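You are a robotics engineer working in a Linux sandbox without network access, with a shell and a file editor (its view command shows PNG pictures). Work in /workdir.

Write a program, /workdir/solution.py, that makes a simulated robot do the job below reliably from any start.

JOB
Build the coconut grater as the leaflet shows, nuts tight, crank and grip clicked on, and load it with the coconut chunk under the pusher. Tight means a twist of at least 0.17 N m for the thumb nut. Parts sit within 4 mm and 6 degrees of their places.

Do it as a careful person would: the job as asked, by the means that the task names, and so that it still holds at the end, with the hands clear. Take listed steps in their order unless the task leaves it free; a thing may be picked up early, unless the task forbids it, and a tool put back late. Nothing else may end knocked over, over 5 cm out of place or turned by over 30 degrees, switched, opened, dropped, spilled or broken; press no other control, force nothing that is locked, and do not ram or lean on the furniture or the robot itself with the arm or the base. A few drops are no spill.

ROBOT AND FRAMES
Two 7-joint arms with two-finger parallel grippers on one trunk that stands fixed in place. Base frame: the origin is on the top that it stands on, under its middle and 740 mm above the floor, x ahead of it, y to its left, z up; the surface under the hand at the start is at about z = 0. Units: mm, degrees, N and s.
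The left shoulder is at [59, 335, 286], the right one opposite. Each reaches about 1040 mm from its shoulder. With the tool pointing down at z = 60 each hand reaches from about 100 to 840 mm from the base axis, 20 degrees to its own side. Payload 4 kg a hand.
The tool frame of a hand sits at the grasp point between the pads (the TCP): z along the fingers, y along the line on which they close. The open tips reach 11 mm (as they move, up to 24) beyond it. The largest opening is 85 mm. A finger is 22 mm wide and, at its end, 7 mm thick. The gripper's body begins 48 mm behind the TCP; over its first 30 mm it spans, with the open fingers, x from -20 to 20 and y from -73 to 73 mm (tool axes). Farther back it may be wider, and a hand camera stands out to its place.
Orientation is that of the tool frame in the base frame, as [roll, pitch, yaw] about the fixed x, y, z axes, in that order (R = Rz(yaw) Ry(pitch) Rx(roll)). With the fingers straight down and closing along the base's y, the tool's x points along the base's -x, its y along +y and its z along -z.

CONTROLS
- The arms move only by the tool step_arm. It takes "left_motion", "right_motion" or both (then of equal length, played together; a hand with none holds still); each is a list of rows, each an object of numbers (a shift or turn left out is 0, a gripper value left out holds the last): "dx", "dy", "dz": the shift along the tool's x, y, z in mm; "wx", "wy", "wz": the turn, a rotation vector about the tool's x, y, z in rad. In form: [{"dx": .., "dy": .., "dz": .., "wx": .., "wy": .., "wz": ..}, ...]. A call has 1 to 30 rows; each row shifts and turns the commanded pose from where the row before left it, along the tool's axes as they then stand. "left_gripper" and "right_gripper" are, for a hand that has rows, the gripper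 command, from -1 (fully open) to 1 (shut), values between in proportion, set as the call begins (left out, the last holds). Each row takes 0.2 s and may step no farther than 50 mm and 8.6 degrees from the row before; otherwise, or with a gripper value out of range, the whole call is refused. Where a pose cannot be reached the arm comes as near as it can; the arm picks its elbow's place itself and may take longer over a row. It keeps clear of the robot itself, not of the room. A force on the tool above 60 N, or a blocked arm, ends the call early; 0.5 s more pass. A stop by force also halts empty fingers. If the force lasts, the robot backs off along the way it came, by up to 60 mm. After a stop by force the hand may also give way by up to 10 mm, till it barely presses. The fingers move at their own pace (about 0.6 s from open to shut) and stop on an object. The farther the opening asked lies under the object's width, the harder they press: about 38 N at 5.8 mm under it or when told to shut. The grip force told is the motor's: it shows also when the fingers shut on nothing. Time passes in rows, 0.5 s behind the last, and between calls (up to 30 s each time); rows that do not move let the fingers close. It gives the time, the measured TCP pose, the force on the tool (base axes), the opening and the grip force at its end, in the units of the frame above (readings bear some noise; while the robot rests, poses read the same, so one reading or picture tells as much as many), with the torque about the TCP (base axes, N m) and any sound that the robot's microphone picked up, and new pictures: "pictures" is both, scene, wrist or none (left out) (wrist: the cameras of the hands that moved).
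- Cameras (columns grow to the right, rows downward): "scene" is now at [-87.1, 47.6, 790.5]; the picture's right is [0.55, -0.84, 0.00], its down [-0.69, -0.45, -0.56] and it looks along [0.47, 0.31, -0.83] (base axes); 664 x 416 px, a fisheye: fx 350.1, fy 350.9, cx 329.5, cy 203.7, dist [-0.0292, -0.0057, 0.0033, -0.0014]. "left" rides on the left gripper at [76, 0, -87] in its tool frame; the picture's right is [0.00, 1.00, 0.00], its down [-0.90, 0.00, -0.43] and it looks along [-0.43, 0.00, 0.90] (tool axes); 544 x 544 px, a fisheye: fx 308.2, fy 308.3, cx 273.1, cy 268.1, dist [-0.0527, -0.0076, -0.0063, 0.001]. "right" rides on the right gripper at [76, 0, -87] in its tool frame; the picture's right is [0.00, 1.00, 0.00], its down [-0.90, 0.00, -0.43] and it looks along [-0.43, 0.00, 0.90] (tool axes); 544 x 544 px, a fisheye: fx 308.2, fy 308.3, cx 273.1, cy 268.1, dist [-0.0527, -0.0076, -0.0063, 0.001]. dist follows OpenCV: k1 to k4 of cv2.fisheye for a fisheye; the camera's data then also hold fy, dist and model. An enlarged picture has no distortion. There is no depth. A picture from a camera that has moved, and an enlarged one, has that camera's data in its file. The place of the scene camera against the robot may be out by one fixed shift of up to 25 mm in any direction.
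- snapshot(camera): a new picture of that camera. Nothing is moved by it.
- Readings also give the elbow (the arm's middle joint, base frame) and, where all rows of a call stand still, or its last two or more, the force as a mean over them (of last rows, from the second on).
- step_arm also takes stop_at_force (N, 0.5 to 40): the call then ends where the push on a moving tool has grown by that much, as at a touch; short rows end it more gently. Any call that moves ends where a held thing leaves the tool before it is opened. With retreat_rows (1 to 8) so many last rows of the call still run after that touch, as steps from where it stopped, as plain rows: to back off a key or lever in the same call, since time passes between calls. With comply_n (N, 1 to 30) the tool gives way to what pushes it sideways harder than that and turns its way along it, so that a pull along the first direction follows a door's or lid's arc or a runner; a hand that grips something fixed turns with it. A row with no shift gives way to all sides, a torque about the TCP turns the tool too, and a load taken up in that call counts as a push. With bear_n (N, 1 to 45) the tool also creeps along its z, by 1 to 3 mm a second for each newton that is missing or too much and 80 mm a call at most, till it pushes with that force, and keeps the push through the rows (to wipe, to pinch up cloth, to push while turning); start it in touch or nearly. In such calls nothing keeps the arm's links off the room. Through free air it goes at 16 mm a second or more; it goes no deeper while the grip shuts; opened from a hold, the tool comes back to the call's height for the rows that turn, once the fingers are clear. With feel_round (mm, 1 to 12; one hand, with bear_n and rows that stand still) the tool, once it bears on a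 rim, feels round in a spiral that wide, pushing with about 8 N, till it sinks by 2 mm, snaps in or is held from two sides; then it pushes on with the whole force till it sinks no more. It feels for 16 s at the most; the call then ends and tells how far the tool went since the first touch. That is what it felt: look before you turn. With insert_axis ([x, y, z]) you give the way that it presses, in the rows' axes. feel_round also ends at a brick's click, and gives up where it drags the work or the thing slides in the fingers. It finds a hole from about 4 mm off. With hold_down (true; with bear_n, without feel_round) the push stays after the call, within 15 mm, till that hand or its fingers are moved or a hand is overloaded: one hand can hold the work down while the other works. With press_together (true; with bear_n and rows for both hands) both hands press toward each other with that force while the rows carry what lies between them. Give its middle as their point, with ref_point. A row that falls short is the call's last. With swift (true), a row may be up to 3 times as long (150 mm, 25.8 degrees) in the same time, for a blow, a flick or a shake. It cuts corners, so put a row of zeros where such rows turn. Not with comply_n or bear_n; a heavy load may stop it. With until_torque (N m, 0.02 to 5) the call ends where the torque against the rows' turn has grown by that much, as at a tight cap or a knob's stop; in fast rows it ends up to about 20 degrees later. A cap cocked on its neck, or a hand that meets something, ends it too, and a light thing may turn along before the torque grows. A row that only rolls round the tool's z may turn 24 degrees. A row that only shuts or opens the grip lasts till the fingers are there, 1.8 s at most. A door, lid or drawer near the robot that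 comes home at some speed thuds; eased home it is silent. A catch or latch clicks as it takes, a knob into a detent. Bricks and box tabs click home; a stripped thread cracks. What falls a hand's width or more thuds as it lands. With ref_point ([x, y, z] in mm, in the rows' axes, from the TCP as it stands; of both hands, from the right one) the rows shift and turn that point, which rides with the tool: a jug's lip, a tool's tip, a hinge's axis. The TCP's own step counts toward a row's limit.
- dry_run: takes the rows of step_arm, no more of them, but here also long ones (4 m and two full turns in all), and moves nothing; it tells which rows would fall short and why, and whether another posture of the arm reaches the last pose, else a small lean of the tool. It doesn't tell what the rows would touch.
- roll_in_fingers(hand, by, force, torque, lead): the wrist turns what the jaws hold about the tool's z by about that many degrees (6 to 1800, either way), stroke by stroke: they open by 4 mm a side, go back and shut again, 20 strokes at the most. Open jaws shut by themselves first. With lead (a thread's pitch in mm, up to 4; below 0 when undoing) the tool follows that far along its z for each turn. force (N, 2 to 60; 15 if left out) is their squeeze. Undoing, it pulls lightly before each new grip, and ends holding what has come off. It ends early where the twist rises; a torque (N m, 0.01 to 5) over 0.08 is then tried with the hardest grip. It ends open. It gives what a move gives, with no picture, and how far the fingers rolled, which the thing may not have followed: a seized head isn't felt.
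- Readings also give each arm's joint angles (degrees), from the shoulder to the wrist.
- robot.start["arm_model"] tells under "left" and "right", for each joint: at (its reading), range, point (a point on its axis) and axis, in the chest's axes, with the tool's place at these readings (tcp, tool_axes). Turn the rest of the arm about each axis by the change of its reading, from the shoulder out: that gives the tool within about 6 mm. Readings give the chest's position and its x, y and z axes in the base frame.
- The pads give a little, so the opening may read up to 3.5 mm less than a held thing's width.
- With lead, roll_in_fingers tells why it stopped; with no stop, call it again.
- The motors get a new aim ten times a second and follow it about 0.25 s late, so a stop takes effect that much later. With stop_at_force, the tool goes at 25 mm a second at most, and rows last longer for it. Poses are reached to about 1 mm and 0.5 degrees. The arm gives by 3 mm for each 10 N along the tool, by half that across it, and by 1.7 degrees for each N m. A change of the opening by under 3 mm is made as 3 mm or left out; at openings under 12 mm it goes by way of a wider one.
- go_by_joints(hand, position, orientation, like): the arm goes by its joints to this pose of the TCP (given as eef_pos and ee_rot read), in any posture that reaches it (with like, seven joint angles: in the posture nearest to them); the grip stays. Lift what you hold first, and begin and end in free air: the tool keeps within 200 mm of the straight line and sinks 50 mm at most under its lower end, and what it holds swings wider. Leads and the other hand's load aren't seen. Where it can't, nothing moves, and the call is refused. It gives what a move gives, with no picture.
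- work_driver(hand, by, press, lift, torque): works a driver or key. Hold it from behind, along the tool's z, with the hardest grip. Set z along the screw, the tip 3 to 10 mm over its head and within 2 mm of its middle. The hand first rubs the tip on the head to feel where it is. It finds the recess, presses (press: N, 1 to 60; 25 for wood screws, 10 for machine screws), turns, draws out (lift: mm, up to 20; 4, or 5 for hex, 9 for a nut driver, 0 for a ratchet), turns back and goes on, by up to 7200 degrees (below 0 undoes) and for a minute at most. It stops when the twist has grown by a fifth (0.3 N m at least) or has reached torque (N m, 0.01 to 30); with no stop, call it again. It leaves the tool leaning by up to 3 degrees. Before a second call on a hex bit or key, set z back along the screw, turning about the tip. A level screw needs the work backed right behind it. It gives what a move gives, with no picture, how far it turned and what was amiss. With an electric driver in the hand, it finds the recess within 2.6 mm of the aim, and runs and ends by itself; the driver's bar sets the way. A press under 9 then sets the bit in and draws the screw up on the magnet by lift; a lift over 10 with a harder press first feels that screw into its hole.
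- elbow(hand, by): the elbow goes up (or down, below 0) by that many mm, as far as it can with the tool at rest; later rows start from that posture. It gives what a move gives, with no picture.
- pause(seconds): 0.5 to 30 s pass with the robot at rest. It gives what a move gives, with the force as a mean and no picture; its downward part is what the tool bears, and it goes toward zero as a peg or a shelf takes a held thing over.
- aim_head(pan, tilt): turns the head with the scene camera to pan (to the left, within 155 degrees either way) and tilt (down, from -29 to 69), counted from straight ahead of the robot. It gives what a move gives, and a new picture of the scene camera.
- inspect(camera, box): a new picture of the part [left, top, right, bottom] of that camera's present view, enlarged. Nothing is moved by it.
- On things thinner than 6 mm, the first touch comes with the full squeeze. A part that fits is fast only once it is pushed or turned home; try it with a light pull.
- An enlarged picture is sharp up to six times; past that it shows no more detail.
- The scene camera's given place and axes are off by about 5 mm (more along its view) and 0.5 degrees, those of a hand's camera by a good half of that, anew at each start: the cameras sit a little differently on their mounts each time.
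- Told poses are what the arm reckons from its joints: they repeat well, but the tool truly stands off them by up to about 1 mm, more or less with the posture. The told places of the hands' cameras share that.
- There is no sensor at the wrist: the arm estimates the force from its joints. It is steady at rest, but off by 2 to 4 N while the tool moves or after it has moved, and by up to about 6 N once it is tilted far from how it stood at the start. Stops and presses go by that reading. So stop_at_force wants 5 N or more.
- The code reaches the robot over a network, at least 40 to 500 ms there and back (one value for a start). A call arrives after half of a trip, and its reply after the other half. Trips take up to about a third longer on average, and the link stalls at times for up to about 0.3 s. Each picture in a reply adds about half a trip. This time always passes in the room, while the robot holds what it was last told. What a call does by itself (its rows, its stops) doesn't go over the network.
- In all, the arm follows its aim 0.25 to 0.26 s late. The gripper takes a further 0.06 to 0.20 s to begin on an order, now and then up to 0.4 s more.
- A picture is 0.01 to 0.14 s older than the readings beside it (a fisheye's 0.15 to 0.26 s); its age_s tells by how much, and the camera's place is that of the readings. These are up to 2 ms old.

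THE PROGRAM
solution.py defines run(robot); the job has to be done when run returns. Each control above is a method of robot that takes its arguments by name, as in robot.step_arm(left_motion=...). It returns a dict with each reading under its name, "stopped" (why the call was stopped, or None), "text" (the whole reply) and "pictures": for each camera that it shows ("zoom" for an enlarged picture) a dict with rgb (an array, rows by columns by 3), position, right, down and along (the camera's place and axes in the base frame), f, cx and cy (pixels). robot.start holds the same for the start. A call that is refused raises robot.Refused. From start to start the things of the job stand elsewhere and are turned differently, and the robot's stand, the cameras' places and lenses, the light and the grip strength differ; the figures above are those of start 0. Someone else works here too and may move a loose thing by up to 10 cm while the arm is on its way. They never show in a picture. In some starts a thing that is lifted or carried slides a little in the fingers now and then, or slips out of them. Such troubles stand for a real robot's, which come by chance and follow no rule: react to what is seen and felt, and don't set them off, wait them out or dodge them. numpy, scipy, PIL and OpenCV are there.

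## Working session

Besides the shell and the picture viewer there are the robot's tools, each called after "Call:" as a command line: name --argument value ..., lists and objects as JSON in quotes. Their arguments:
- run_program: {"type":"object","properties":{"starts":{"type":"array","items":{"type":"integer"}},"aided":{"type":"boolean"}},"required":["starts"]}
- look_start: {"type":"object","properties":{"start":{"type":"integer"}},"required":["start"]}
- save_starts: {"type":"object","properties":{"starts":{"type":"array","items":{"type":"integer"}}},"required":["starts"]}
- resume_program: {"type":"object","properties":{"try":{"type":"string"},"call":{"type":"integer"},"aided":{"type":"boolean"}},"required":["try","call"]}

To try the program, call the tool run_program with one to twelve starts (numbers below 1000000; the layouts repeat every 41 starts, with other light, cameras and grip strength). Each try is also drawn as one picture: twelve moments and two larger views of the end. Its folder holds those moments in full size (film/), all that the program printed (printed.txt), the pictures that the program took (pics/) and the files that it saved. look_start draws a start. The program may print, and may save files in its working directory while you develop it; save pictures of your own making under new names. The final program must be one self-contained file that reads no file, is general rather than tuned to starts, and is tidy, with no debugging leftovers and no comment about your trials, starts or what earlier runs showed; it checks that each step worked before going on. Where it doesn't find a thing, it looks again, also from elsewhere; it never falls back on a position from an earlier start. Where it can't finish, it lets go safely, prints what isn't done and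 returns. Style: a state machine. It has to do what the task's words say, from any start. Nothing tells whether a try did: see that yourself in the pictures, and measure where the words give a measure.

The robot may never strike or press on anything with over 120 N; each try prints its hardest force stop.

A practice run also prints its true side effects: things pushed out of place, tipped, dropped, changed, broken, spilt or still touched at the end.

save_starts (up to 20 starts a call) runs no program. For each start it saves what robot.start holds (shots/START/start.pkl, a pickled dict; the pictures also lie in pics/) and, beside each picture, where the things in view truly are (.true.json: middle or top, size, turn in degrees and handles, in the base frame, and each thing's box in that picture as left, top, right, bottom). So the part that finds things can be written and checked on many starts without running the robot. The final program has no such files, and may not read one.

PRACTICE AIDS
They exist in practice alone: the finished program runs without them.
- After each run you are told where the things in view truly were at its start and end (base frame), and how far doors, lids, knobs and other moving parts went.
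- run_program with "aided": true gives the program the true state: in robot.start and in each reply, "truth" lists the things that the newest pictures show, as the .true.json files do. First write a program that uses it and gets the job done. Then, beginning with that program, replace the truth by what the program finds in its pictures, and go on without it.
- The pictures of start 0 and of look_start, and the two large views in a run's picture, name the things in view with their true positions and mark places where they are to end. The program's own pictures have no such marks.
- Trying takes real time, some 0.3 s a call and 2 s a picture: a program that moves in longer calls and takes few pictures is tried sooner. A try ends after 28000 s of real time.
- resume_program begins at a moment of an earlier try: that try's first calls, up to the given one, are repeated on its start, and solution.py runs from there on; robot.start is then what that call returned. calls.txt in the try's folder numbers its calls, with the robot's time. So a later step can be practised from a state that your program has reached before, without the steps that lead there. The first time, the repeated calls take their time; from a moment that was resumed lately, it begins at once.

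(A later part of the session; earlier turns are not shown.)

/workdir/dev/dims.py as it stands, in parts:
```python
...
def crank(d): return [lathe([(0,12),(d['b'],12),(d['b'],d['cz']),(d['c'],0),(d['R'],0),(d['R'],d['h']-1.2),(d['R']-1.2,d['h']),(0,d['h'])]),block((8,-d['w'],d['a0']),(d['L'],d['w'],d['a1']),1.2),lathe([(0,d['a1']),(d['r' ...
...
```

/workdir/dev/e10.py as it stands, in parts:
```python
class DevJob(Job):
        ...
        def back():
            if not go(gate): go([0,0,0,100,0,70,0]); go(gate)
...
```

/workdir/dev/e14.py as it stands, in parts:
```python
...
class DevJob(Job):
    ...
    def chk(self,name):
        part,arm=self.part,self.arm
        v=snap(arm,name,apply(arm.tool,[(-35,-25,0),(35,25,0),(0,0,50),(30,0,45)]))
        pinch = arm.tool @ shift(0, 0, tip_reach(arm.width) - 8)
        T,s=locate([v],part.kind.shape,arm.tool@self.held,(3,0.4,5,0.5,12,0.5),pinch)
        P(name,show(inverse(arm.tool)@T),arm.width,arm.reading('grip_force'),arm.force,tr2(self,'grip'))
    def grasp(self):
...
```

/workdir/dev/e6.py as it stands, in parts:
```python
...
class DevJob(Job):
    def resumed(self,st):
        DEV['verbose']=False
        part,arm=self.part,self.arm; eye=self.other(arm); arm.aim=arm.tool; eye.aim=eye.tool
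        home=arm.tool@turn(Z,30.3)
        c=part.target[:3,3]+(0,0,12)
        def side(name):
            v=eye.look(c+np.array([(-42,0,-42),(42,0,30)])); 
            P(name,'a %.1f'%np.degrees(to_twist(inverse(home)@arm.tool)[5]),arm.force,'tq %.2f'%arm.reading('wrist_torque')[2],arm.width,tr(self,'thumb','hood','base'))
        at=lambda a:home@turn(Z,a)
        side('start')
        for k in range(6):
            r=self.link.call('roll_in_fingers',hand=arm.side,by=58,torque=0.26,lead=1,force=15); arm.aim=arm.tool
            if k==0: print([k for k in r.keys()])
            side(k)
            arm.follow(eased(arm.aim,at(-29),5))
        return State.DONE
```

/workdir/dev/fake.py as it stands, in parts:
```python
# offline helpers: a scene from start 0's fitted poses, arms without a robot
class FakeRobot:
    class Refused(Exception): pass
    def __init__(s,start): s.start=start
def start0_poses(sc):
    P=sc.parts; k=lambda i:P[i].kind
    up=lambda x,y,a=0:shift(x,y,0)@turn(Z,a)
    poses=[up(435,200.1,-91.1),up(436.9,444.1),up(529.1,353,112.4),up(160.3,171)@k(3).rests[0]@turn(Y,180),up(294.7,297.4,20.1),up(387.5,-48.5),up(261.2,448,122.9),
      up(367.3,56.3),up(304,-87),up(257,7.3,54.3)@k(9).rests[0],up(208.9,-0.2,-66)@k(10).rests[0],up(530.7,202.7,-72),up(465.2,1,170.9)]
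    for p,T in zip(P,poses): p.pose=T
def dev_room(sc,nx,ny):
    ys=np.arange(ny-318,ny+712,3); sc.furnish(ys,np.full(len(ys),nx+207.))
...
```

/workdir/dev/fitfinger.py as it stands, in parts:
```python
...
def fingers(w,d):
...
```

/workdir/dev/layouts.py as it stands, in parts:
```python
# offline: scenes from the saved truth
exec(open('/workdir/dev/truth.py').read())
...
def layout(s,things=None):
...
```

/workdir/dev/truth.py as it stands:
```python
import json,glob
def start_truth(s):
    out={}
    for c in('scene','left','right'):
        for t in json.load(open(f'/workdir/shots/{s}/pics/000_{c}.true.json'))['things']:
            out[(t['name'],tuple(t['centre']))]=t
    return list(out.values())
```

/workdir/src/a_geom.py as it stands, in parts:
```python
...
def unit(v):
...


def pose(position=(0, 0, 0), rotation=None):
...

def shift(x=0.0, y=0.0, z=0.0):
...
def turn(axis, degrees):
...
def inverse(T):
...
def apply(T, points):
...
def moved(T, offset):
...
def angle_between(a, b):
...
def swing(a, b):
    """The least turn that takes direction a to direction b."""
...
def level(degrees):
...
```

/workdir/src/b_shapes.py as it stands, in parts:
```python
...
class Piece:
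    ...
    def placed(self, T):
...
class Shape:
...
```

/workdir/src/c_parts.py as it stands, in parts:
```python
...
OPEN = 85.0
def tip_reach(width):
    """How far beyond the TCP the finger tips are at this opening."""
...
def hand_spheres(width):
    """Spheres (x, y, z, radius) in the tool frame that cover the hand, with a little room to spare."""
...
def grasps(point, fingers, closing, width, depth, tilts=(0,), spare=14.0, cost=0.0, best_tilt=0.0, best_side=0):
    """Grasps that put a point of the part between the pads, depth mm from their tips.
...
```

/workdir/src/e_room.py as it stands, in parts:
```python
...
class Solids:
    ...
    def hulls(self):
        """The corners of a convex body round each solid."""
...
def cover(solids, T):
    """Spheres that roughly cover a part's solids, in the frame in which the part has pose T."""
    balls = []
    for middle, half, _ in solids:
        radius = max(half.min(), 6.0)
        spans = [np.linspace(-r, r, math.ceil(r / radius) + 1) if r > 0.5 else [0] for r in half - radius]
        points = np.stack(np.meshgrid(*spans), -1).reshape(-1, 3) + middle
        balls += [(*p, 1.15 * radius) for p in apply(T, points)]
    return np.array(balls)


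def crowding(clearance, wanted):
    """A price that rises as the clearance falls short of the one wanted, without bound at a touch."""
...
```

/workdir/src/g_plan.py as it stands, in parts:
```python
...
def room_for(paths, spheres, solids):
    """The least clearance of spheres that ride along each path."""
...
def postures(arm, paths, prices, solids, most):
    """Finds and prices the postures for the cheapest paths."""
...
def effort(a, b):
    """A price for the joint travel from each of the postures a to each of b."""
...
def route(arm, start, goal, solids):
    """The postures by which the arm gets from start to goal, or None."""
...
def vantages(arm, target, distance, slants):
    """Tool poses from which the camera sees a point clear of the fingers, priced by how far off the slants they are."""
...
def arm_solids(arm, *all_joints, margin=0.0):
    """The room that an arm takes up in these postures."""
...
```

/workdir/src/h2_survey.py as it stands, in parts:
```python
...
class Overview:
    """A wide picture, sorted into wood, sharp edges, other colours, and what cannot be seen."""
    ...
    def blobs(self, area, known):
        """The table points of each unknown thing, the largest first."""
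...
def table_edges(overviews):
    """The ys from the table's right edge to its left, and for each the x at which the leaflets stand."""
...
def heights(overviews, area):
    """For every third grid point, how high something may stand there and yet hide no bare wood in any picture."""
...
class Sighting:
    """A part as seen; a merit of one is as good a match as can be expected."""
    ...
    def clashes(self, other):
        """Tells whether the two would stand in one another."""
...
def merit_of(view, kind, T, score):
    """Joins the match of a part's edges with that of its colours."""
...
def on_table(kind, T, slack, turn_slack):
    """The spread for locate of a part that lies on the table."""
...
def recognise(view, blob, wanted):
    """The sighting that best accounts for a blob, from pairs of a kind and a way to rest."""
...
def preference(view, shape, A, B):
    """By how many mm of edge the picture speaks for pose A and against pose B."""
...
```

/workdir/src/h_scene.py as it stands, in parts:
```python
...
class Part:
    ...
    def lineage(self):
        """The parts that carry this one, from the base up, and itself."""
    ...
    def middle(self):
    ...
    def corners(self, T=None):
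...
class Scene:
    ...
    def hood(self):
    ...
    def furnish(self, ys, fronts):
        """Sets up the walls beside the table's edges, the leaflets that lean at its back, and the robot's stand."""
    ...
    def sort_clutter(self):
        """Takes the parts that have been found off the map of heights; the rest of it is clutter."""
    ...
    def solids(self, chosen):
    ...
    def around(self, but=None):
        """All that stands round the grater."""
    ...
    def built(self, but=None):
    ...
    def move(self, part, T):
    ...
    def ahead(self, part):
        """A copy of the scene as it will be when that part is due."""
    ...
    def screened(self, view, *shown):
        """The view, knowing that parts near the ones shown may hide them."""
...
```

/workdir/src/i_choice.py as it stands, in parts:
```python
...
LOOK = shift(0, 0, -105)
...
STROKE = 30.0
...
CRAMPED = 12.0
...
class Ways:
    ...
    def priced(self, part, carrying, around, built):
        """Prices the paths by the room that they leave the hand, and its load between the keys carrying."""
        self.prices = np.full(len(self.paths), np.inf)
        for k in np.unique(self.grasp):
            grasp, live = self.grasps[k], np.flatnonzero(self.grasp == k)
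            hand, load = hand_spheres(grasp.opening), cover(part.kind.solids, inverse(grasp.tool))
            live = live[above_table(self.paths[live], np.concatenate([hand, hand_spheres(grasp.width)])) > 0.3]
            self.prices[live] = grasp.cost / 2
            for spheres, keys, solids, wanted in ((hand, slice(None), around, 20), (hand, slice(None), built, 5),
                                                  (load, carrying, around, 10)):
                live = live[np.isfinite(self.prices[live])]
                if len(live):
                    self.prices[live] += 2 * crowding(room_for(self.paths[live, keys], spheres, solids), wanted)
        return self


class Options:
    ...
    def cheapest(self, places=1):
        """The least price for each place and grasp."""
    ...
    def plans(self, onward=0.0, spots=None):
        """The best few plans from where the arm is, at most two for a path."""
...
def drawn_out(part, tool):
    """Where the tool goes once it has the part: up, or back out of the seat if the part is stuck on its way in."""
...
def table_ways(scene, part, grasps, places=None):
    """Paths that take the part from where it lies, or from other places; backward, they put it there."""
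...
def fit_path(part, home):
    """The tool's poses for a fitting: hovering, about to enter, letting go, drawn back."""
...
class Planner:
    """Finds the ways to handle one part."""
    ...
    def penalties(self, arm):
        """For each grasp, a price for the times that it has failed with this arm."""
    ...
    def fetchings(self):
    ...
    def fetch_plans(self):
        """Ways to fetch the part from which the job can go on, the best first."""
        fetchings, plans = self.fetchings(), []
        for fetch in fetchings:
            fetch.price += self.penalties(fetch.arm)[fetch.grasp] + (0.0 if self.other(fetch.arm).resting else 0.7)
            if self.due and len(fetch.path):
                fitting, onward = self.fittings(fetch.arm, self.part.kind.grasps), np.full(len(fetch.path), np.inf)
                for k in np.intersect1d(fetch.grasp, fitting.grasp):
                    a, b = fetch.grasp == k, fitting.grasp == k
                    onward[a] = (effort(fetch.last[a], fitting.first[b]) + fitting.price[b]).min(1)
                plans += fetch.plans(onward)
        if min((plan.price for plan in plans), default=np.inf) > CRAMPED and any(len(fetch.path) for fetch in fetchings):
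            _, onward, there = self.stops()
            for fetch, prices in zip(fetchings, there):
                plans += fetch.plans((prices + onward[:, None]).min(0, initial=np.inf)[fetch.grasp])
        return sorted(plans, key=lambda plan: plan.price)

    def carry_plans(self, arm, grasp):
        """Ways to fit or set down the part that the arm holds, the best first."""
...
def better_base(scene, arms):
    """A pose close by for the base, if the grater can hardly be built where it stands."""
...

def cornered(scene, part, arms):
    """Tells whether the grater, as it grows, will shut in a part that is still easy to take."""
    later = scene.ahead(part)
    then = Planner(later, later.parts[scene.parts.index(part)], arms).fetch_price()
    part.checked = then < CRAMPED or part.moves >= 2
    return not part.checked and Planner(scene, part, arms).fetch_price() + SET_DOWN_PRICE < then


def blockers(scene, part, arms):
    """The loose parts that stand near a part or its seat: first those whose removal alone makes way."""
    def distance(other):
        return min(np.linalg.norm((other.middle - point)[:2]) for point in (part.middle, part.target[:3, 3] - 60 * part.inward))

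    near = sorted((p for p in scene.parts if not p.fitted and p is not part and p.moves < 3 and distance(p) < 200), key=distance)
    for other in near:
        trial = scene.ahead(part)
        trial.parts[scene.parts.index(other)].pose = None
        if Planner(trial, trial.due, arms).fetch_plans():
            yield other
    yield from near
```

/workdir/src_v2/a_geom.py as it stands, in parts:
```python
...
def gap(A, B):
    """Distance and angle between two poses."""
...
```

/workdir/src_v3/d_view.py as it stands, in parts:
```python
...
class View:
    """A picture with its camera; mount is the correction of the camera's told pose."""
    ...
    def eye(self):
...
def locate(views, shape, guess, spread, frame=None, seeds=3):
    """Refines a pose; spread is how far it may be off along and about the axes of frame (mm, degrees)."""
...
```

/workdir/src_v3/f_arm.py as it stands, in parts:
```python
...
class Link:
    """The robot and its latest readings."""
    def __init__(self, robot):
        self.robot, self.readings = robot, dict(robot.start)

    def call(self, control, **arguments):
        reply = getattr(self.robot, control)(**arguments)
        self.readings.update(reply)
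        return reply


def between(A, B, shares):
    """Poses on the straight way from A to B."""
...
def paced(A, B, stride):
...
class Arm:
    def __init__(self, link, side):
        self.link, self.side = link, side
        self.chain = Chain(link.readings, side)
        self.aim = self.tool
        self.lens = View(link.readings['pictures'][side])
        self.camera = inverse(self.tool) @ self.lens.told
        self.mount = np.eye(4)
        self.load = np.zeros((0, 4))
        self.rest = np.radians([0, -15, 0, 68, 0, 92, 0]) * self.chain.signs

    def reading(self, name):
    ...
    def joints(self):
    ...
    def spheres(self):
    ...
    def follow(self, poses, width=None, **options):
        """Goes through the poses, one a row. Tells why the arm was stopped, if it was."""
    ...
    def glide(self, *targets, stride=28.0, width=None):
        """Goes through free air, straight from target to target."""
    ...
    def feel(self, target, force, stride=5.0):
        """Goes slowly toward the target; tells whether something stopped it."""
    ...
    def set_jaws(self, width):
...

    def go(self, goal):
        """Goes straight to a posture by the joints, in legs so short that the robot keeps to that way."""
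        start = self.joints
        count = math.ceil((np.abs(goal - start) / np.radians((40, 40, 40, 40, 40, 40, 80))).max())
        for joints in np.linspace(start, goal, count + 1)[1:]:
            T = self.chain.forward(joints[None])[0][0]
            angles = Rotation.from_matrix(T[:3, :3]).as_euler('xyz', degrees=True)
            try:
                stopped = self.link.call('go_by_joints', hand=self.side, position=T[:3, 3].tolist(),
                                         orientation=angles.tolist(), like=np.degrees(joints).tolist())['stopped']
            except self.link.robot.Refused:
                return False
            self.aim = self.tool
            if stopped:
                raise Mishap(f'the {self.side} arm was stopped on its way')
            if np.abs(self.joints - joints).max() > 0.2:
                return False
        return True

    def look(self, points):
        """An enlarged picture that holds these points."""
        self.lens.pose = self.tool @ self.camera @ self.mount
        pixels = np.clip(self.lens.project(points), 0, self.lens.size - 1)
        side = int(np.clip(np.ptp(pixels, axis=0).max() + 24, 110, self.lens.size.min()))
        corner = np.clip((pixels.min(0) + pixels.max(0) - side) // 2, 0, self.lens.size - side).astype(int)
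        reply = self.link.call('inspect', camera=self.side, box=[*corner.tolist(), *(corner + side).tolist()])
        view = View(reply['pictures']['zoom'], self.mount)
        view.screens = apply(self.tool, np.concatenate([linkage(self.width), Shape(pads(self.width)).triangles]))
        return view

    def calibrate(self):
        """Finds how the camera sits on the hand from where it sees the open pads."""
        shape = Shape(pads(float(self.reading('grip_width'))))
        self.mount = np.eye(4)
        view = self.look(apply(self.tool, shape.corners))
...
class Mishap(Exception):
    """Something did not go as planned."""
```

```bash
cd /workdir; export OMP_NUM_THREADS=1
(timeout 560 python3 dev/t17.py 1 2 3 5 6 7 8 10 11 12 13 14 15 > /tmp/a.txt 2>&1 &) ; timeout 560 python3 dev/t17.py 16 17 18 19 20 21 22 23 24 25 26 27 28 > /tmp/b.txt 2>&1; sleep 20; cat /tmp/a.txt /tmp/b.txt
```

```text
 1 l1 r2 r6 r2 r4 l2 l2 r1 l4 r4 r4 l2 8s
 2 l1 l1 r5 r3 r1 r5 r2 r2 r7 l11 l1 l2 8s
 3 l1 l1 r6 r2 r2 r3 l1 l1 r8 r3 r3 r2 7s
 5 l1 l2 r3 r2 r2 l2 l2 l1 r2 [grip l10] r2 l2 l1 15s
 6 l1 l1 r6 l1 r2 l4 r2 l2 r2 r1 l1 l1 8s
 7 l1 r2 r9 l1 l2 l3 l2 [nut r8] l2 r2 r4 l1 l1 10s
 8 l1 r1 l4 r2 r3 r4 l3 r2 r2 [grip l9] r2 l2 l1 16s
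10 l1 l1 l4 l2 l2 [hood r10] l3 l2 l1 r5 r4 l2 l2 15s
11 l1 r2 [pin l19] [pin r11] r4 l2 l2 l2 l1 l2 r2 [grip l9] r2 r3 l2 18s
12 l1 r2 [nut* l8] r4 l1 r2 l2 l1 r2 r1 r2 r2 r3 12s
13 l1 l1 r3 r10 l2 l3 [nut r8] l1 l3 [crank r11] r3 [grip l9] r2 l2 l2 23s
14 BASE(20,24:inf>1) l1 l1 [drum* l7] l3 r2 r1 [hood l8] l2 r2 l1 r2 r2 r7 l1 33s
15 l1 l1 r4 l1 r1 [hood r9] l1 l2 r1 [crank l11] r3 [grip l9] r3 r2 l2 29s
16 l1 l1 r4 l4 r1 l3 l2 l2 r5 r3 l2 l2 8s
17 l1 l2 r3 r4 r1 l3 r2 l2 r3 [grip r10] r3 l2 l1 17s
18 l5 l1 r4 l3 r2 r2 l2 l1 r2 r10 l2 l2 7s
19 l1 l1 l4 r2 l4 r3 r3 l2 l3 l5 r2 r9 8s
20 l1 l1 r5 r2 r1 r5 r2 l2 [crank l9] r3 [grip r10] r2 l4 l2 22s
21 l1 l1 [drum* l8] r4 l2 r2 r2 l2 l1 [crank r9] r3 r3 r4 l2 24s
22 l1 l1 [nut* r7] [pin r14] r4 r2 r2 l4 l1 l1 r7 r4 l1 l1 16s
23 l1 l4 r9 l2 r2 l6 l2 [nut l10] l3 r6 r3 r3 l2 10s
24 l1 l1 r14 l1 r2 l4 l1 r6 r2 r3 l1 l2 9s
25 l1 l1 [pin l13] l7 l2 l5 l2 [nut r9] l1 l2 l3 [grip r10] l3 r4 l1 22s
26 l1 r3 r3 l1 [nut* r8] [pusher* l7] [crank* l9] [crank* r9] [crank* r9] !!drum(inf,[np.float64(0.8), np.float64(0.2)]) l2 l2 r2 r2 l7 r5 l1 30s
27 l1 l1 r10 r5 r2 l3 [nut l11] l4 l1 r5 [grip r10] r2 l2 l1 18s
28 l1 l1 l7 l1 r2 l6 r2 l2 r2 r3 l1 l2 9s
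```

```bash
cd /workdir; export OMP_NUM_THREADS=1; cat > dev/t32.py <<'E'
exec(open('/workdir/dev/load.py').read()); exec(open('/workdir/dev/fake.py').read()); exec(open('/workdir/dev/layouts.py').read())
s,i=int(sys.argv[1]),int(sys.argv[2])
link=Link(FakeRobot(pickle.load(open(f'shots/{s}/start.pkl','rb')))); arms=[Arm(link,'left'),Arm(link,'right')]
sc,_,n=layout(s); print(n)
for p in sc.parts: p.lost=False; print(p.kind.label,p.middle.round(),end='; ')
print()
for name,scene in(('now',sc),('then',sc.ahead(sc.parts[i]))):
    p=scene.parts[i]; w=table_ways(scene,p,p.kind.grasps); print(name,len(w.paths),np.isfinite(w.prices).sum(),[f.cheapest().min() for f in Planner(scene,p,arms).fetchings()])
    for k in np.argsort(w.prices)[:6]: print(w.prices[k].round(1),w.paths[k,1,:3,2],w.paths[k,1,:3,0])
    for nm,so in(('stand',STAND),('furn',scene.furniture),('clut',scene.clutter),('loose',scene.solids(lambda q:not q.fitted and q is not p)),('built',scene.built())):
        r=room_for(w.paths,hand_spheres(32),so); print(nm,(r>0).sum(),r.max().round(),room_for(w.paths[:,1:],cover(p.kind.solids,inverse(p.kind.grasps[0].tool)),so)[w.grasp==0].max())
E
python3 dev/t32.py 26 5
```

```text
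(np.float64(330.0), np.float64(-270.0))
base [407.  88.  22.]; catch bowl [462. 366.  21.]; post [ 84. 229.  50.]; lock pin [455. -83.   9.]; drum cradle [358. 256.  35.]; grater drum [87. 50. 46.]; feed hood [328. 358.  39.]; thumb nut [ 254. -150.   12.]; thumb nut [336. -46.  12.]; crank [218. -62.  10.]; crank grip [ 195. -158.   11.]; coconut chunk [204. 366.  12.]; pusher [248.  88.  34.]; 
now 432 0 [np.float64(inf), np.float64(inf)]
inf [ 0.07 -0.7  -0.71] [ 0.07 -0.7   0.71]
inf [ 0.07 -0.7  -0.71] [-0.07  0.7  -0.71]
inf [ 0.06 -0.57 -0.82] [ 0.09 -0.81  0.57]
inf [ 0.06 -0.57 -0.82] [-0.09  0.81 -0.57]
inf [ 0.09 -0.81 -0.57] [ 0.06 -0.57  0.82]
inf [ 0.09 -0.81 -0.57] [-0.06  0.57 -0.82]
stand 145 25.0 -2.5011905031866206
furn 145 25.0 -2.5011905031866206
clut 432 25.0 25.0
loose 400 25.0 25.0
built 432 25.0 25.0
then 432 0 [np.float64(inf), np.float64(inf)]
inf [ 0.07 -0.7  -0.71] [ 0.07 -0.7   0.71]
inf [ 0.07 -0.7  -0.71] [-0.07  0.7  -0.71]
inf [ 0.06 -0.57 -0.82] [ 0.09 -0.81  0.57]
inf [ 0.06 -0.57 -0.82] [-0.09  0.81 -0.57]
inf [ 0.09 -0.81 -0.57] [ 0.06 -0.57  0.82]
inf [ 0.09 -0.81 -0.57] [-0.06  0.57 -0.82]
stand 145 25.0 -2.5011905031866206
furn 145 25.0 -2.5011905031866206
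clut 432 25.0 25.0
loose 417 25.0 25.0
built 423 25.0 25.0
```

View /workdir/shots/26/pics/000_scene.png

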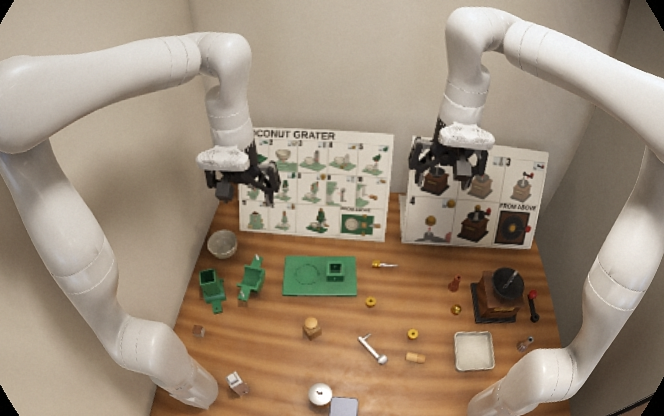

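```bash
cd /workdir; python3 - <<'E'
def sub(fn,a,b,c=1):
    s=open(fn).read(); assert a in s,(fn,a); open(fn,'w').write(s.replace(a,b,c))
sub('src/e_room.py',"""    for middle, half, _ in solids:
        radius = max(half.min(), 6.0)
        spans = [np.linspace(-r, r, math.ceil(r / radius) + 1) if r > 0.5 else [0] for r in half - radius]
        points = np.stack(np.meshgrid(*spans), -1).reshape(-1, 3) + middle
        balls += [(*p, 1.15 * radius) for p in apply(T, points)]
""","""    for middle, half, round_radius in solids:
        radius = max(half.min(), 6.0)
        spans = [np.linspace(-r, r, math.ceil(r / radius) + 1) if r > 0.5 else [0] for r in half - radius]
        points = np.stack(np.meshgrid(*spans), -1).reshape(-1, 3).astype(float)
        if round_radius > radius:
            points[:, :2] /= np.maximum(np.linalg.norm(points[:, :2], axis=1, keepdims=True) / (round_radius - radius), 1)
        balls += [(*p, 1.15 * radius) for p in apply(T, points + middle)]
""")
sub('src/i_choice.py',"""            hand, load = hand_spheres(grasp.opening), cover(part.kind.solids, inverse(grasp.tool))
""","""            hand, load = hand_spheres(grasp.opening), cover(part.kind.solids, inverse(grasp.tool)) - (0, 0, 0, 6)
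""")
sub('src/i_choice.py',"(load, carrying, around, 10)","(load, carrying, around, 16)")
sub('src/i_choice.py',"    yield from near\n","    yield from (other for other in near if not other.moves)\n")

sub('src/f_arm.py',"""        self.robot, self.readings = robot, dict(robot.start)

    def call(self, control, **arguments):
        reply = getattr(self.robot, control)(**arguments)
        self.readings.update(reply)
        return reply
""","""        self.robot, self.readings = robot, dict(robot.start)
        self.heard = ''

    def call(self, control, **arguments):
        reply = getattr(self.robot, control)(**arguments)
        self.readings.update(reply)
        self.heard += ' '.join(line for line in reply['text'].splitlines() if line.startswith('heard'))
        return reply
""")
sub('src/f_arm.py',"""        self.load = np.zeros((0, 4))
        self.rest""","""        self.load = np.zeros((0, 4))
        self.way_out = []
        self.rest""")
sub('src/f_arm.py',"""    def go(self, goal):""","""    def back_out(self):
        \"\"\"Goes gently back along the way that the hand came in by.\"\"\"
        self.aim, targets, self.way_out = self.tool, self.way_out, []
        return not any(self.feel(target, 25) for target in targets)

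    def go(self, goal):""")
sub('src/f_arm.py',"""        reply = self.link.call('inspect', camera=self.side, box=[*corner.tolist(), *(corner + side).tolist()])
        view = View(reply['pictures']['zoom'], self.mount)
        view.screens""","""        reply = self.link.call('inspect', camera=self.side, box=[*corner.tolist(), *(corner + side).tolist()])
        return self.view(reply['pictures']['zoom'])

    def look_wide(self):
        return self.view(self.link.call('snapshot', camera=self.side)['pictures'][self.side])

    def view(self, picture):
        view = View(picture, self.mount)
        view.screens""")
E
cat > src/j_body.py <<'E'
# ----------------------------------------------------------------------------
# The two arms moving about, and looking for the parts.
# ----------------------------------------------------------------------------

class Body:
    def __init__(self, robot, scene):
        self.link, self.scene = Link(robot), scene
        self.arms = [Arm(self.link, side) for side in ('left', 'right')]

    def other(self, arm):
        return self.arms[arm is self.arms[0]]

    def travel(self, arm, joints):
        """Takes the arm to a posture, if there is a way; after a refusal it keeps farther from the other arm."""
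        other = self.other(arm)
        for margin in (0, 35, 70):
            if np.abs(arm.joints - joints).max() < 0.01:
                return True
            solids = self.scene.around() + self.scene.built() + arm_solids(other, other.joints, margin=margin)
            way = route(arm, arm.joints, joints, solids)
            if way is None:
                return False
            if all(arm.go(posture) for posture in way):
                return True
        return False

    def park(self, arm):
        return arm.resting or self.travel(arm, arm.rest)

    def park_both(self):
        return all([self.park(arm) for arm in self.arms + self.arms[:1]][1:])

    def reach(self, arm, joints):
        """Parks the other arm and takes this one to a posture, by way of its own rest if need be."""
        if not (self.park(self.other(arm)) or self.park_both()):
            return False
        return self.travel(arm, joints) or (not arm.resting and self.park(arm) and self.travel(arm, joints))

    def see(self, target, distance, slants):
        """Brings a hand's camera to where it sees a point from about one of the slants; gives that arm."""
        solids, choices = self.scene.around() + self.scene.built(), []
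        for arm in self.arms:
            other = self.other(arm)
            tools, prices = vantages(arm, target, distance, slants)
            prices = prices + crowding(room_for(np.stack([tools, tools], 1), arm.spheres(), solids) - 5, 20)
            found = postures(arm, tools[:, None], prices, solids + arm_solids(other, other.rest), 200)
            totals = found.price + effort(arm.joints[None], found.first)[0] + (0 if other.resting else 1)
            choices += [(totals[k], arm, found.first[k]) for k in np.argsort(totals)[:3]]
        return next((arm for _, arm, joints in sorted(choices, key=lambda c: c[0]) if self.reach(arm, joints)), None)


class Scout:
    """Finds the parts on the table."""

    FAIR, SURE = 0.66, 0.92

    def __init__(self, body, scene):
        self.body, self.scene = body, scene
        self.sightings = []

    def overview(self, arm):
        other = self.body.other(arm)
        return Overview(arm.look_wide(), (STAND + arm_solids(other, other.joints)).hulls())

    def look_over(self, target, distance, slant, all_rests=False):
        """Looks for the missing parts round a point, enlarging each thing that is not yet known."""
        scene = self.scene
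        arm = self.body.see(target, distance, [slant])
        if arm is None:
            return None
        overview, tried = self.overview(arm), []
        kinds = dict.fromkeys(part.kind for part in scene.parts if part.lost)
        wanted = [(kind, rest) for kind in kinds for rest in kind.rests[:None if all_rests else kind.usual]]
        for _ in range(20):
            known = [part.corners() for part in scene.parts if not part.lost] + \
                    [apply(s.pose, s.kind.shape.corners) for s in self.sightings if s.merit > self.SURE]
            blob = next((b for b in overview.blobs(scene.area, known) if np.linalg.norm(b.mean(0) - target) < 0.57 * distance
                         and all(np.linalg.norm(b.mean(0) - middle) > 6 for middle in tried)), None)
            if blob is None:
                break
            tried.append(blob.mean(0))
            view = arm.look(np.concatenate([blob + 14 * level(angle) for angle in range(0, 360, 90)]))
            sighting = recognise(view, blob, wanted)
            if sighting and sighting.merit > self.FAIR:
                self.sightings.append(sighting)
        return overview

    def assign(self):
        """Takes the best sightings for the missing parts; tells whether there was any."""
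        scene, found = self.scene, False
        for sighting in sorted(self.sightings, key=lambda s: -s.merit):
            part = next((p for p in scene.parts if p.lost and p.kind is sighting.kind), None)
            taken = [p for p in scene.parts if not p.lost] + [d for d in scene.decoys if d.kind is sighting.kind]
            if part and not any(sighting.clashes(other) for other in taken):
                self.sightings.remove(sighting)
                scene.move(part, sighting.pose)
                part.doubtful = sighting.merit < self.SURE or part.kind.twin is not None or part is scene.base
                for p in scene.group(part):
                    p.lost = p.checked = False
                found = True
        if found:
            scene.sort_clutter()
        return found

    def study(self, part):
        """Looks closely, and aslant, whether a part is what it was taken for and which way round it lies."""
        kind = part.kind
        poses = [part.pose] + ([part.pose @ kind.twin[0]] if kind.twin else [])
        slants = unit(kind.twin[1]) @ part.pose[:3, :3].T if kind.twin else [apply(turn(level(a), 25), Z) for a in range(0, 360, 90)]
        merit = votes = 0.0
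        for _ in range(2):
            arm = self.body.see(part.middle, 250 + 0.8 * kind.shape.radius, slants)
            if arm is None:
                return True
            view = self.scene.screened(arm.look(part.corners()), *self.scene.group(part))
            fits = [locate([view], kind.shape, T, on_table(kind, T, 3.5, 5)) for T in poses]
            merit = max(merit, *(merit_of(view, kind, T, score) for T, score in fits))
            poses = [T if score > 0.6 * kind.par else old for (T, score), old in zip(fits, poses)]
            votes += preference(view, kind.shape, *poses) if kind.twin else 100
            if merit > 0.85 and abs(votes) > 12:
                break
            slants = [s for s in slants if angle_between(s, view.eye - part.middle) > 30] or slants
        self.scene.move(part, poses[0] if votes > 0 else poses[1])
        return merit > 0.75


E
cat > src/k_job.py <<'E'
# ----------------------------------------------------------------------------
# The job, as a state machine.
# ----------------------------------------------------------------------------

class State(Enum):
    START = auto()
    SURVEY = auto()
    SEARCH = auto()
    STUDY = auto()
    CHOOSE = auto()
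    APPROACH = auto()
    GRASP = auto()
    SHIFT_BASE = auto()
    LIFT = auto()
    CARRY = auto()
    SET_DOWN = auto()
    STEADY = auto()
    ALIGN = auto()
    INSERT = auto()
    SCREW = auto()
    CLICK = auto()
    RELEASE = auto()
    VERIFY = auto()
    RECOVER = auto()
    FINISH = auto()
    DONE = auto()


class Job:
    MOST_MISHAPS = 30
    NUT_TORQUE = 0.24

    def __init__(self, robot):
        self.scene = Scene()
        self.body = Body(robot, self.scene)
        self.scout = Scout(self.body, self.scene)
        self.link, self.arms = self.body.link, self.body.arms
        self.part = self.plan = self.home = self.base_goal = self.helper = None
        self.plans = []
        self.mishaps = 0

    def run(self, state=State.START):
        while state is not State.DONE:
            try:
                state = getattr(self, state.name.lower())()
            except (Mishap, self.link.robot.Refused) as mishap:
                print(f'{state.name.lower()}: {mishap}')
                self.mishaps += 1
                state = State.DONE if self.mishaps > self.MOST_MISHAPS + 4 else State.RECOVER

    @property
    def arm(self):
        return self.plan.arm

    # ----- What the states share -----

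    def sight(self, view, part, guess, spread, laden=False):
        """Looks for a part near a guess, if laden with all that is fitted on it; tells how well it matches."""
        group = self.scene.group(part) if laden else [part]
        shape = part.kind.shape if len(group) == 1 else \
            Shape([piece.placed(inverse(part.pose) @ p.pose) for p in group for piece in p.kind.shape.pieces])
        frame = guess if part.fitted and part.host else None
        found, score = locate([self.scene.screened(view, *group)], shape, guess, spread, frame)
        if score > 0.55 * part.kind.par:
            self.scene.move(part, found)
        return score / part.kind.par

    def sight_hold(self, view):
        """Finds how the part lies in the fingers; tells whether that is still near enough to the grasp meant."""
        part, arm = self.part, self.arm
        if not self.holding():
            raise Mishap(f'the {part.kind.label} has left the fingers')
        part.pose = arm.tool @ part.held
        view = self.scene.screened(view, part)
        pinch = arm.tool @ shift(0, 0, tip_reach(arm.width) - 8)
        found, score = locate([view], part.kind.shape, part.pose, (1.5, 0.7, 1, 1, 2, 1), pinch)
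        if score < 0.85 * part.kind.par:
            slid, better = locate([view], part.kind.shape, part.pose, (6, 0.7, 7, 1, 17, 1), pinch, seeds=6)
            found = slid if better > score + 0.08 else found
        part.pose, part.held = found, inverse(arm.tool) @ found
        arm.load = cover(part.kind.solids, part.held)
        distance, angle = gap(pinch, found @ self.plan.grasp.tool @ inverse(arm.tool) @ pinch)
        return distance < 4.5 and angle < 9

    def holding(self):
        return self.arm.width > max(self.plan.grasp.width - 4, 2) and self.arm.reading('grip_force') > 5

    def let_go(self):
        """Opens the fingers where they are and draws them back."""
        arm, tool = self.arm, self.arm.tool
        arm.follow(paced(arm.aim, tool, 4) + [tool])
        arm.set_jaws(self.plan.grasp.opening)
        self.part.held, arm.load, arm.way_out = None, np.zeros((0, 4)), [tool @ LOOK]
        arm.glide(tool @ shift(0, 0, -30), stride=10)
        arm.glide(tool @ LOOK)
        arm.way_out = []

    def let_go_of_chute(self):
        if self.helper:
            arm, grasp, self.helper = self.helper.arm, self.helper.grasp, None
            tool = self.scene.hood.ideal @ grasp.tool
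            if gap(arm.tool, tool)[0] < 15:
                arm.follow(paced(arm.aim, tool, 4) + [tool])
            arm.set_jaws(grasp.opening)
            arm.back_out()

    def lose(self, part):
        for p in self.scene.group(part):
            p.lost = True
        self.scout.sightings = []

    def fail(self, what):
        self.part.failures.append((self.arm.side, self.plan.grasp))
        raise Mishap(f'the {self.part.kind.label} {what}')

    # ----- Finding the parts -----

    def start(self):
        """Parks the arms, finds how their cameras sit, and from them the table's edges."""
        ys = [arm.tool[1, 3] for arm in self.arms]
        self.scene.furnish(np.linspace(min(-425, ys[1] - 90), max(442, ys[0] + 90), 6), np.full(6, 490.0))
        if not self.body.park_both():
            raise Mishap('the arms find no way to their rests')
        for arm in self.arms:
            if arm.width < OPEN - 2:
                arm.set_jaws(OPEN)
            if not (arm.calibrate() or arm.calibrate()):
                print(f'the {arm.side} camera is used as told')
        self.scene.furnish(*table_edges([self.scout.overview(arm) for arm in self.arms]))
        return State.SURVEY

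    def survey(self):
        """Looks over the whole table for the parts, and for how high everything else stands."""
        overviews = [self.scout.look_over(target, 470, Z) for target in self.scene.lookouts]
        if sum(overview is not None for overview in overviews) < 5:
            raise Mishap('the table cannot be looked over')
        self.scene.heights = heights([overview for overview in overviews if overview], self.scene.area)
        self.scout.assign()
        return State.CHOOSE

    def search(self):
        """Looks for a missing part: where it was last, then all over the table, from above and aslant."""
        scene = self.scene
        part = next(part for part in scene.parts if part.lost)
        slants = [Z, apply(turn(X, 30), Z), apply(turn(X, -30), Z)]
        places, looks = scene.lookouts, []
        if part.pose is not None:
            last = np.append(part.middle[:2], 20)
            places = sorted(places, key=lambda place: np.linalg.norm(place - last))
            looks = [(last, 420, slant) for slant in slants[:2]]
        for k, look in enumerate(looks + [(place, 430, slant) for slant in slants for place in places]):
            if self.scout.assign():
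                return State.CHOOSE
            self.scout.look_over(*look, all_rests=part.pose is not None or k >= len(places))
        return State.CHOOSE if self.scout.assign() else State.FINISH

    def study(self):
        doubtful = [part for part in self.scene.parts if part.doubtful]
        part = min(doubtful, key=lambda p: min(np.linalg.norm(arm.tool[:3, 3] - p.middle) + 200 * arm.resting for arm in self.arms))
        if not self.scout.study(part):
            self.scene.decoys.append(Sighting(part.kind, part.pose, 0.0))
            for p in self.scene.group(part):
                p.lost = True
            self.scene.sort_clutter()
        part.doubtful = False
        return State.CHOOSE

    # ----- Fetching -----

    def errands(self):
        """The parts that might be fetched next, the most pressing first."""
        scene, due = self.scene, self.scene.due
        if due is scene.parts[1] and not scene.base.checked:
            self.base_goal = better_base(scene, self.arms) if scene.base.moves < 2 else None
            scene.base.checked = True
        if self.base_goal is not None:
            yield from in_the_way(scene, self.base_goal)
            yield scene.base
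            self.base_goal = None
        for part in scene.parts:
            if not part.fitted and part is not due and not part.checked and cornered(scene, part, self.arms):
                yield part
        yield due
        yield from blockers(scene, due, self.arms)

    def choose(self):
        if any(part.doubtful for part in self.scene.parts):
            return State.STUDY
        if any(part.lost for part in self.scene.parts):
            return State.SEARCH
        for part in self.errands() if self.scene.due else ():
            self.plans = Planner(self.scene, part, self.arms).fetch_plans()
            if self.plans:
                self.part = part
                return State.APPROACH
        return State.FINISH

    def approach(self):
        for self.plan in self.plans:
            if self.body.reach(self.arm, self.plan.first):
                return State.GRASP
            self.part.failures.append((self.arm.side, self.plan.grasp))
        raise Mishap(f'there is no way to the {self.part.kind.label}')

    def grasp(self):
        """Closes in on the part in two steps, looking before each, and grips it."""
        part, arm, grasp = self.part, self.arm, self.plan.grasp
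        arm.set_jaws(grasp.opening)
        arm.way_out = [arm.tool]
        for slack, least in ((4, 0.66), (1.2, 0.55)):
            if self.sight(arm.look(part.corners()), part, part.pose, on_table(part.kind, part.pose, slack, 1.3 * slack)) < least:
                self.lose(part)
                self.fail('is not where it was')
            tool = part.pose @ self.plan.turned @ grasp.tool
            if slack > 2:
                arm.glide(tool @ shift(0, 0, -45))
        if arm.feel(tool, 10) and gap(arm.tool, tool)[0] > 2:
            self.lose(part)
            self.fail('or something beside it met the fingers')
        arm.set_jaws(grasp.width - 3 if part.fastening == 'drops' else 0)
        if not self.holding():
            arm.follow([arm.aim] * 2)
        if not self.holding() or arm.width > grasp.width + 4:
            self.lose(part)
            self.fail('is not between the fingers')
        if part is self.scene.base:
            return State.SHIFT_BASE
        arm.way_out = [drawn_out(part, arm.aim)]
        part.pose = part.pose @ self.plan.turned
        part.held = inverse(arm.tool) @ part.pose
        arm.load = cover(part.kind.solids, part.held)
        return State.LIFT

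    def shift_base(self):
        """Slides the base a little, to where there is room for the crank."""
        base, arm = self.part, self.arm
        goal = self.base_goal @ inverse(base.pose) @ arm.aim
        arm.follow(paced(arm.aim, moved(arm.aim, 3 * Z), 2) + paced(moved(arm.aim, 3 * Z), moved(goal, 3 * Z), 4) + [goal] * 2)
        self.scene.move(base, self.base_goal)
        self.base_goal, base.doubtful = None, True
        base.moves += 1
        self.let_go()
        for part in self.scene.parts:
            part.checked = False
        return State.CHOOSE

    def lift(self):
        top = self.arm.way_out[0]
        self.arm.glide(between(self.arm.aim, top, [0.2])[0], stride=8)
        self.arm.glide(top)
        self.arm.way_out = []
        return State.CARRY

    def carry(self):
        """Takes the part over its seat, or over a free spot if it has to be gripped anew."""
        part, arm, grasp = self.part, self.arm, self.plan.grasp
        firm = self.sight_hold(arm.look(part.corners(arm.tool @ part.held)))
        fitting = grasp.fitting and firm and part.misses < 4 and self.mishaps < self.MOST_MISHAPS
        for plan in Planner(self.scene, part, self.arms).carry_plans(arm, replace(grasp, tool=inverse(part.held), fitting=fitting)):
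            if self.body.reach(arm, plan.first):
                self.plan = replace(plan, grasp=grasp)
                return State.SET_DOWN if plan.spot is not None else State.STEADY if plan.helper else State.ALIGN
        raise Mishap(f'there is no way to carry the {part.kind.label}')

    def set_down(self):
        part, arm = self.part, self.arm
        before = part.held
        self.sight_hold(arm.look(part.corners(arm.tool @ part.held)))
        if gap(before, part.held)[1] > 8:
            return State.CARRY
        spot = self.plan.spot @ self.plan.turned
        tool = spot @ inverse(part.held)
        arm.way_out = [arm.tool]
        arm.glide(moved(tool, 20 * Z))
        arm.feel(moved(tool, -2 * Z), 7, 3.5)
        part.pose, part.checked, part.misses = spot, False, 0
        part.moves += 1
        self.let_go()
        if self.sight(arm.look(part.corners()), part, spot, on_table(part.kind, spot, 6, 10)) < 0.66:
            self.lose(part)
        return State.CHOOSE if self.mishaps < self.MOST_MISHAPS and part.moves < 10 else State.FINISH

    # ----- Fitting -----

    def steady(self):
        """The other hand grips the chute, which squares the grater's head, and bears down on it."""
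        plan, base = self.plan.helper, self.scene.base
        arm = plan.arm
        if not self.body.travel(arm, plan.first):
            self.fail('leaves the other hand no way to the chute')
        arm.set_jaws(plan.grasp.opening)
        self.sight_base(arm)
        tool = self.scene.hood.ideal @ plan.grasp.tool
        self.helper, arm.way_out = plan, [arm.tool]
        arm.glide(tool @ shift(0, 0, -45))
        if arm.feel(tool, 10) and gap(arm.tool, tool)[0] > 4:
            raise Mishap('the fingers met the chute')
        arm.set_jaws(0)
        if abs(arm.width - plan.grasp.width) > 4:
            raise Mishap('the chute is not between the fingers')
        arm.follow([moved(tool, -depth * Z) for depth in (2, 4, 6, 8, 8)])
        return State.ALIGN

    def sight_base(self, arm):
        """Checks that the grater stands where it did, and follows it if it has slid."""
        base = self.scene.base
        view = arm.look(base.corners())
        if self.sight(view, base, base.pose, base.play) < 0.55 and self.sight(view, base, base.pose, (12, 12, 0, 0, 0, 6), True) > 0.55:
            self.sight(view, base, base.pose, base.play)

    def align(self):
        """From one picture, finds both the seat and how the part lies in the fingers."""
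        part, arm, host = self.part, self.arm, self.part.host
        planned = part.held
        part.pose = arm.tool @ part.held
        if not self.helper:
            self.sight_base(arm)
        view = arm.look(np.concatenate([part.corners(), part.corners(part.target), host.corners()]))
        firm = self.sight_hold(view)
        if not firm or gap(planned, part.held)[1] > 5:
            self.let_go_of_chute()
            return State.CARRY
        for p in host.lineage[1:]:
            self.sight(view, p, p.target, p.play, True)
        if self.sight(view, host, host.pose, (0.7, 0.7, 0.3, 0.3, 0.3, 0 if host.kind.turned else 0.7)) < 0.5:
            part.misses += 4
            self.lose(self.scene.base)
            raise Mishap(f'the {host.kind.label} is not where it was')
        return State.INSERT

    def insert(self):
        """Feels the part into its seat; after a miss it aims a little to one side."""
        part, arm, way = self.part, self.arm, self.part.inward
        aside = swing(Z, way)[:3, :3] @ level(137.5 * len(part.failures)) * (1.2 if len(part.failures) > 1 else 0)
        self.home = moved(part.target @ self.plan.turned @ inverse(part.held), aside)
        if part.fastening == 'screws':
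            self.home = self.home @ part.held @ turn(Z, STROKE) @ inverse(part.held)
        hover, before, end, _ = fit_path(part, self.home)
        arm.way_out = [hover]
        arm.glide(before)
        arm.way_out = [before, hover]
        self.link.heard = ''
        arm.feel(end if part.fastening == 'drops' else moved(end, 2 * way), 8, 2.5 if part.fastening == 'screws' else 3.5)
        short = (end - arm.tool)[:3, 3] @ way
        if not self.holding() or short > {'screws': 8, 'clicks': 6}.get(part.fastening, 2.5):
            part.misses += 1
            self.fail(f'stopped {short:.0f} mm short of its seat')
        return {'screws': State.SCREW, 'clicks': State.CLICK}.get(part.fastening, State.RELEASE)

    def screw(self):
        """Runs the nut down in light strokes that slip when it is snug, then tightens it to a measured twist."""
        part, arm, opening = self.part, self.arm, self.plan.grasp.width + 8
        height = (self.home - arm.tool)[:3, 3] @ part.inward
        square = moved(part.target @ self.plan.turned @ self.plan.grasp.tool, -part.inward * (height - 1.5))

        def at(*shares):
            return [square @ turn(Z, STROKE * share) for share in shares]

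        arm.follow(paced(arm.aim, *at(-1), 2) + at(-1, -2 / 3, -1 / 3, 0, 1 / 3, 2 / 3, 1))
        for strokes in (43, 8, 8, 16):
            for _ in range(strokes):
                arm.follow(between(arm.aim, *at(-1), (0, 1 / 3, 2 / 3, 1)), opening)
                arm.follow(at(-1, -1 / 3, 1 / 3, 1), self.plan.grasp.width - 2.5)
            arm.follow(at(1, 1 / 3, -1 / 3, -1, -1), opening)
            reply = self.link.call('roll_in_fingers', hand=arm.side, by=1.7 * STROKE, torque=self.NUT_TORQUE, lead=1)
            arm.aim = arm.tool
            tight = 'rose to the torque' in reply['text']
            if tight:
                break
        arm.glide(*at(0))
        if not tight:
            self.let_go()
            part.pose = moved(part.target, -part.inward * height)
            self.fail('does not get tight')
        return State.RELEASE

    def click(self):
        """Pushes harder step by step until the part snaps on."""
        arm, way = self.arm, self.part.inward
        start = arm.aim
        for depth in np.arange(2.5, 36, 2.5):
            if 'snap' in self.link.heard or -arm.force @ way > 50 or arm.follow([moved(start, way * depth)] * 3):
                break
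        arm.follow(paced(arm.aim, self.home, 4) + [self.home] * 2)
        if 'snap' not in self.link.heard and not arm.feel(moved(self.home, -9 * way), 8, 2):
            self.part.misses += 2
            self.fail('does not click on')
        return State.RELEASE

    def release(self):
        self.part.pose = self.part.target
        self.let_go()
        self.part.fitted = True
        self.let_go_of_chute()
        return State.VERIFY

    def seated(self, view):
        """Tells whether the picture shows the part on its seat."""
        part = self.part
        for p in part.host.lineage[1:]:
            self.sight(view, p, p.target, p.play, True)
        spread = (*np.maximum(part.play[:5], 1.5), 0 if part.kind.turned else max(part.play[5], 2))
        return self.sight(view, part, part.target, spread) > 0.6 and gap(part.pose, part.target)[0] < 3.5

    def verify(self):
        part, arm = self.part, self.arm
        for slant in (None, Z, part.host.pose[:3, :3] @ unit((1, 1, 1.5)), part.host.pose[:3, :3] @ unit((1, -1, 1.5))):
            arm = arm if slant is None else self.body.see(part.middle, 290, [slant])
            if arm and self.seated(arm.look(np.concatenate([part.corners(), part.host.corners()]))):
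                return State.CHOOSE
        part.fitted = False
        self.lose(part)
        self.fail('is not on its seat')

    # ----- Mishaps, and the end -----

    def recover(self):
        """Gets the hands clear, and goes on with what is still held or else with a fresh look."""
        part = self.part
        for arm in self.arms:
            arm.aim = arm.tool
        if self.scene.heights is None:
            return State.START if self.mishaps < 3 else State.FINISH
        if part and part.held is not None and not self.holding():
            part.pose = moved(self.arm.tool @ part.held, -(self.arm.tool[2, 3] - 20) * Z)
            part.held, self.arm.load = None, np.zeros((0, 4))
            self.lose(part)
        if self.plan:
            if part.held is None:
                self.arm.set_jaws(self.plan.grasp.opening)
            if not self.arm.back_out() and part.held is not None:
                self.part.pose = self.arm.tool @ part.held
                self.let_go()
            self.let_go_of_chute()
        if part and part.held is not None:
            return State.CARRY
        return State.CHOOSE if self.mishaps < self.MOST_MISHAPS else State.FINISH

    def finish(self):
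        self.body.park_both()
        left = [part.kind.label for part in self.scene.parts if not part.fitted]
        print('Not done: ' + ', '.join(left) if left else 'The grater is built and loaded.')
        return State.DONE


def run(robot):
    Job(robot).run()
E
python3 - <<'E'
def sub(fn,a,b,c=1):
    s=open(fn).read(); assert a in s,(fn,a); open(fn,'w').write(s.replace(a,b,c))
sub('src/i_choice.py',"""def cornered(""","""def in_the_way(scene, goal):
    \"\"\"The loose parts that the base would run into on its way to that pose.\"\"\"
    path, plate = np.array([[scene.base.pose, goal]]), cover(scene.base.kind.solids[:1], np.eye(4))
    return [part for part in scene.parts if not part.fitted and room_for(path, plate, scene.solids(lambda p: p is part))[0] < 2]


def cornered(""")
sub('src/i_choice.py',"""        for fetch in fetchings:
            fetch.price += self.penalties(fetch.arm)[fetch.grasp] + (0.0 if self.other(fetch.arm).resting else 0.7)
            if self.due""","""        for fetch in fetchings:
            fetch.price += self.penalties(fetch.arm)[fetch.grasp] + (0.0 if self.other(fetch.arm).resting else 0.7)
            if self.part is self.scene.base:
                plans += fetch.plans()
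            elif self.due""")
sub('src/i_choice.py',"""        if min((plan.price for plan in plans), default=np.inf) > CRAMPED and any(len(fetch.path) for fetch in fetchings):
""","""        cramped = min((plan.price for plan in plans), default=np.inf) > CRAMPED
        if cramped and not self.part.fitted and any(len(fetch.path) for fetch in fetchings):
""")
E
grep -n "turn(Z,-30)\|at(-30" dev/e8.py | head -3; OMP_NUM_THREADS=1 python3 dev/t17.py 26
```

```text
16:        arm.glide(at(-30,part.travel+LEAD_IN))
17:        arm.feel(at(-30,2),7,2.5); h=arm.tool[2,3]-home[2,3]; P('h',h)
23:            arm.follow([at(a,h) for a in(30,10,-10,-30)] if not stops else [arm.aim]+between(arm.aim,at(-30,h),(1/3,2/3,1)),32)
26 l1 r3 r3 l1 r6 l2 l2 l2 r3 l7 r5 r2 8s
```

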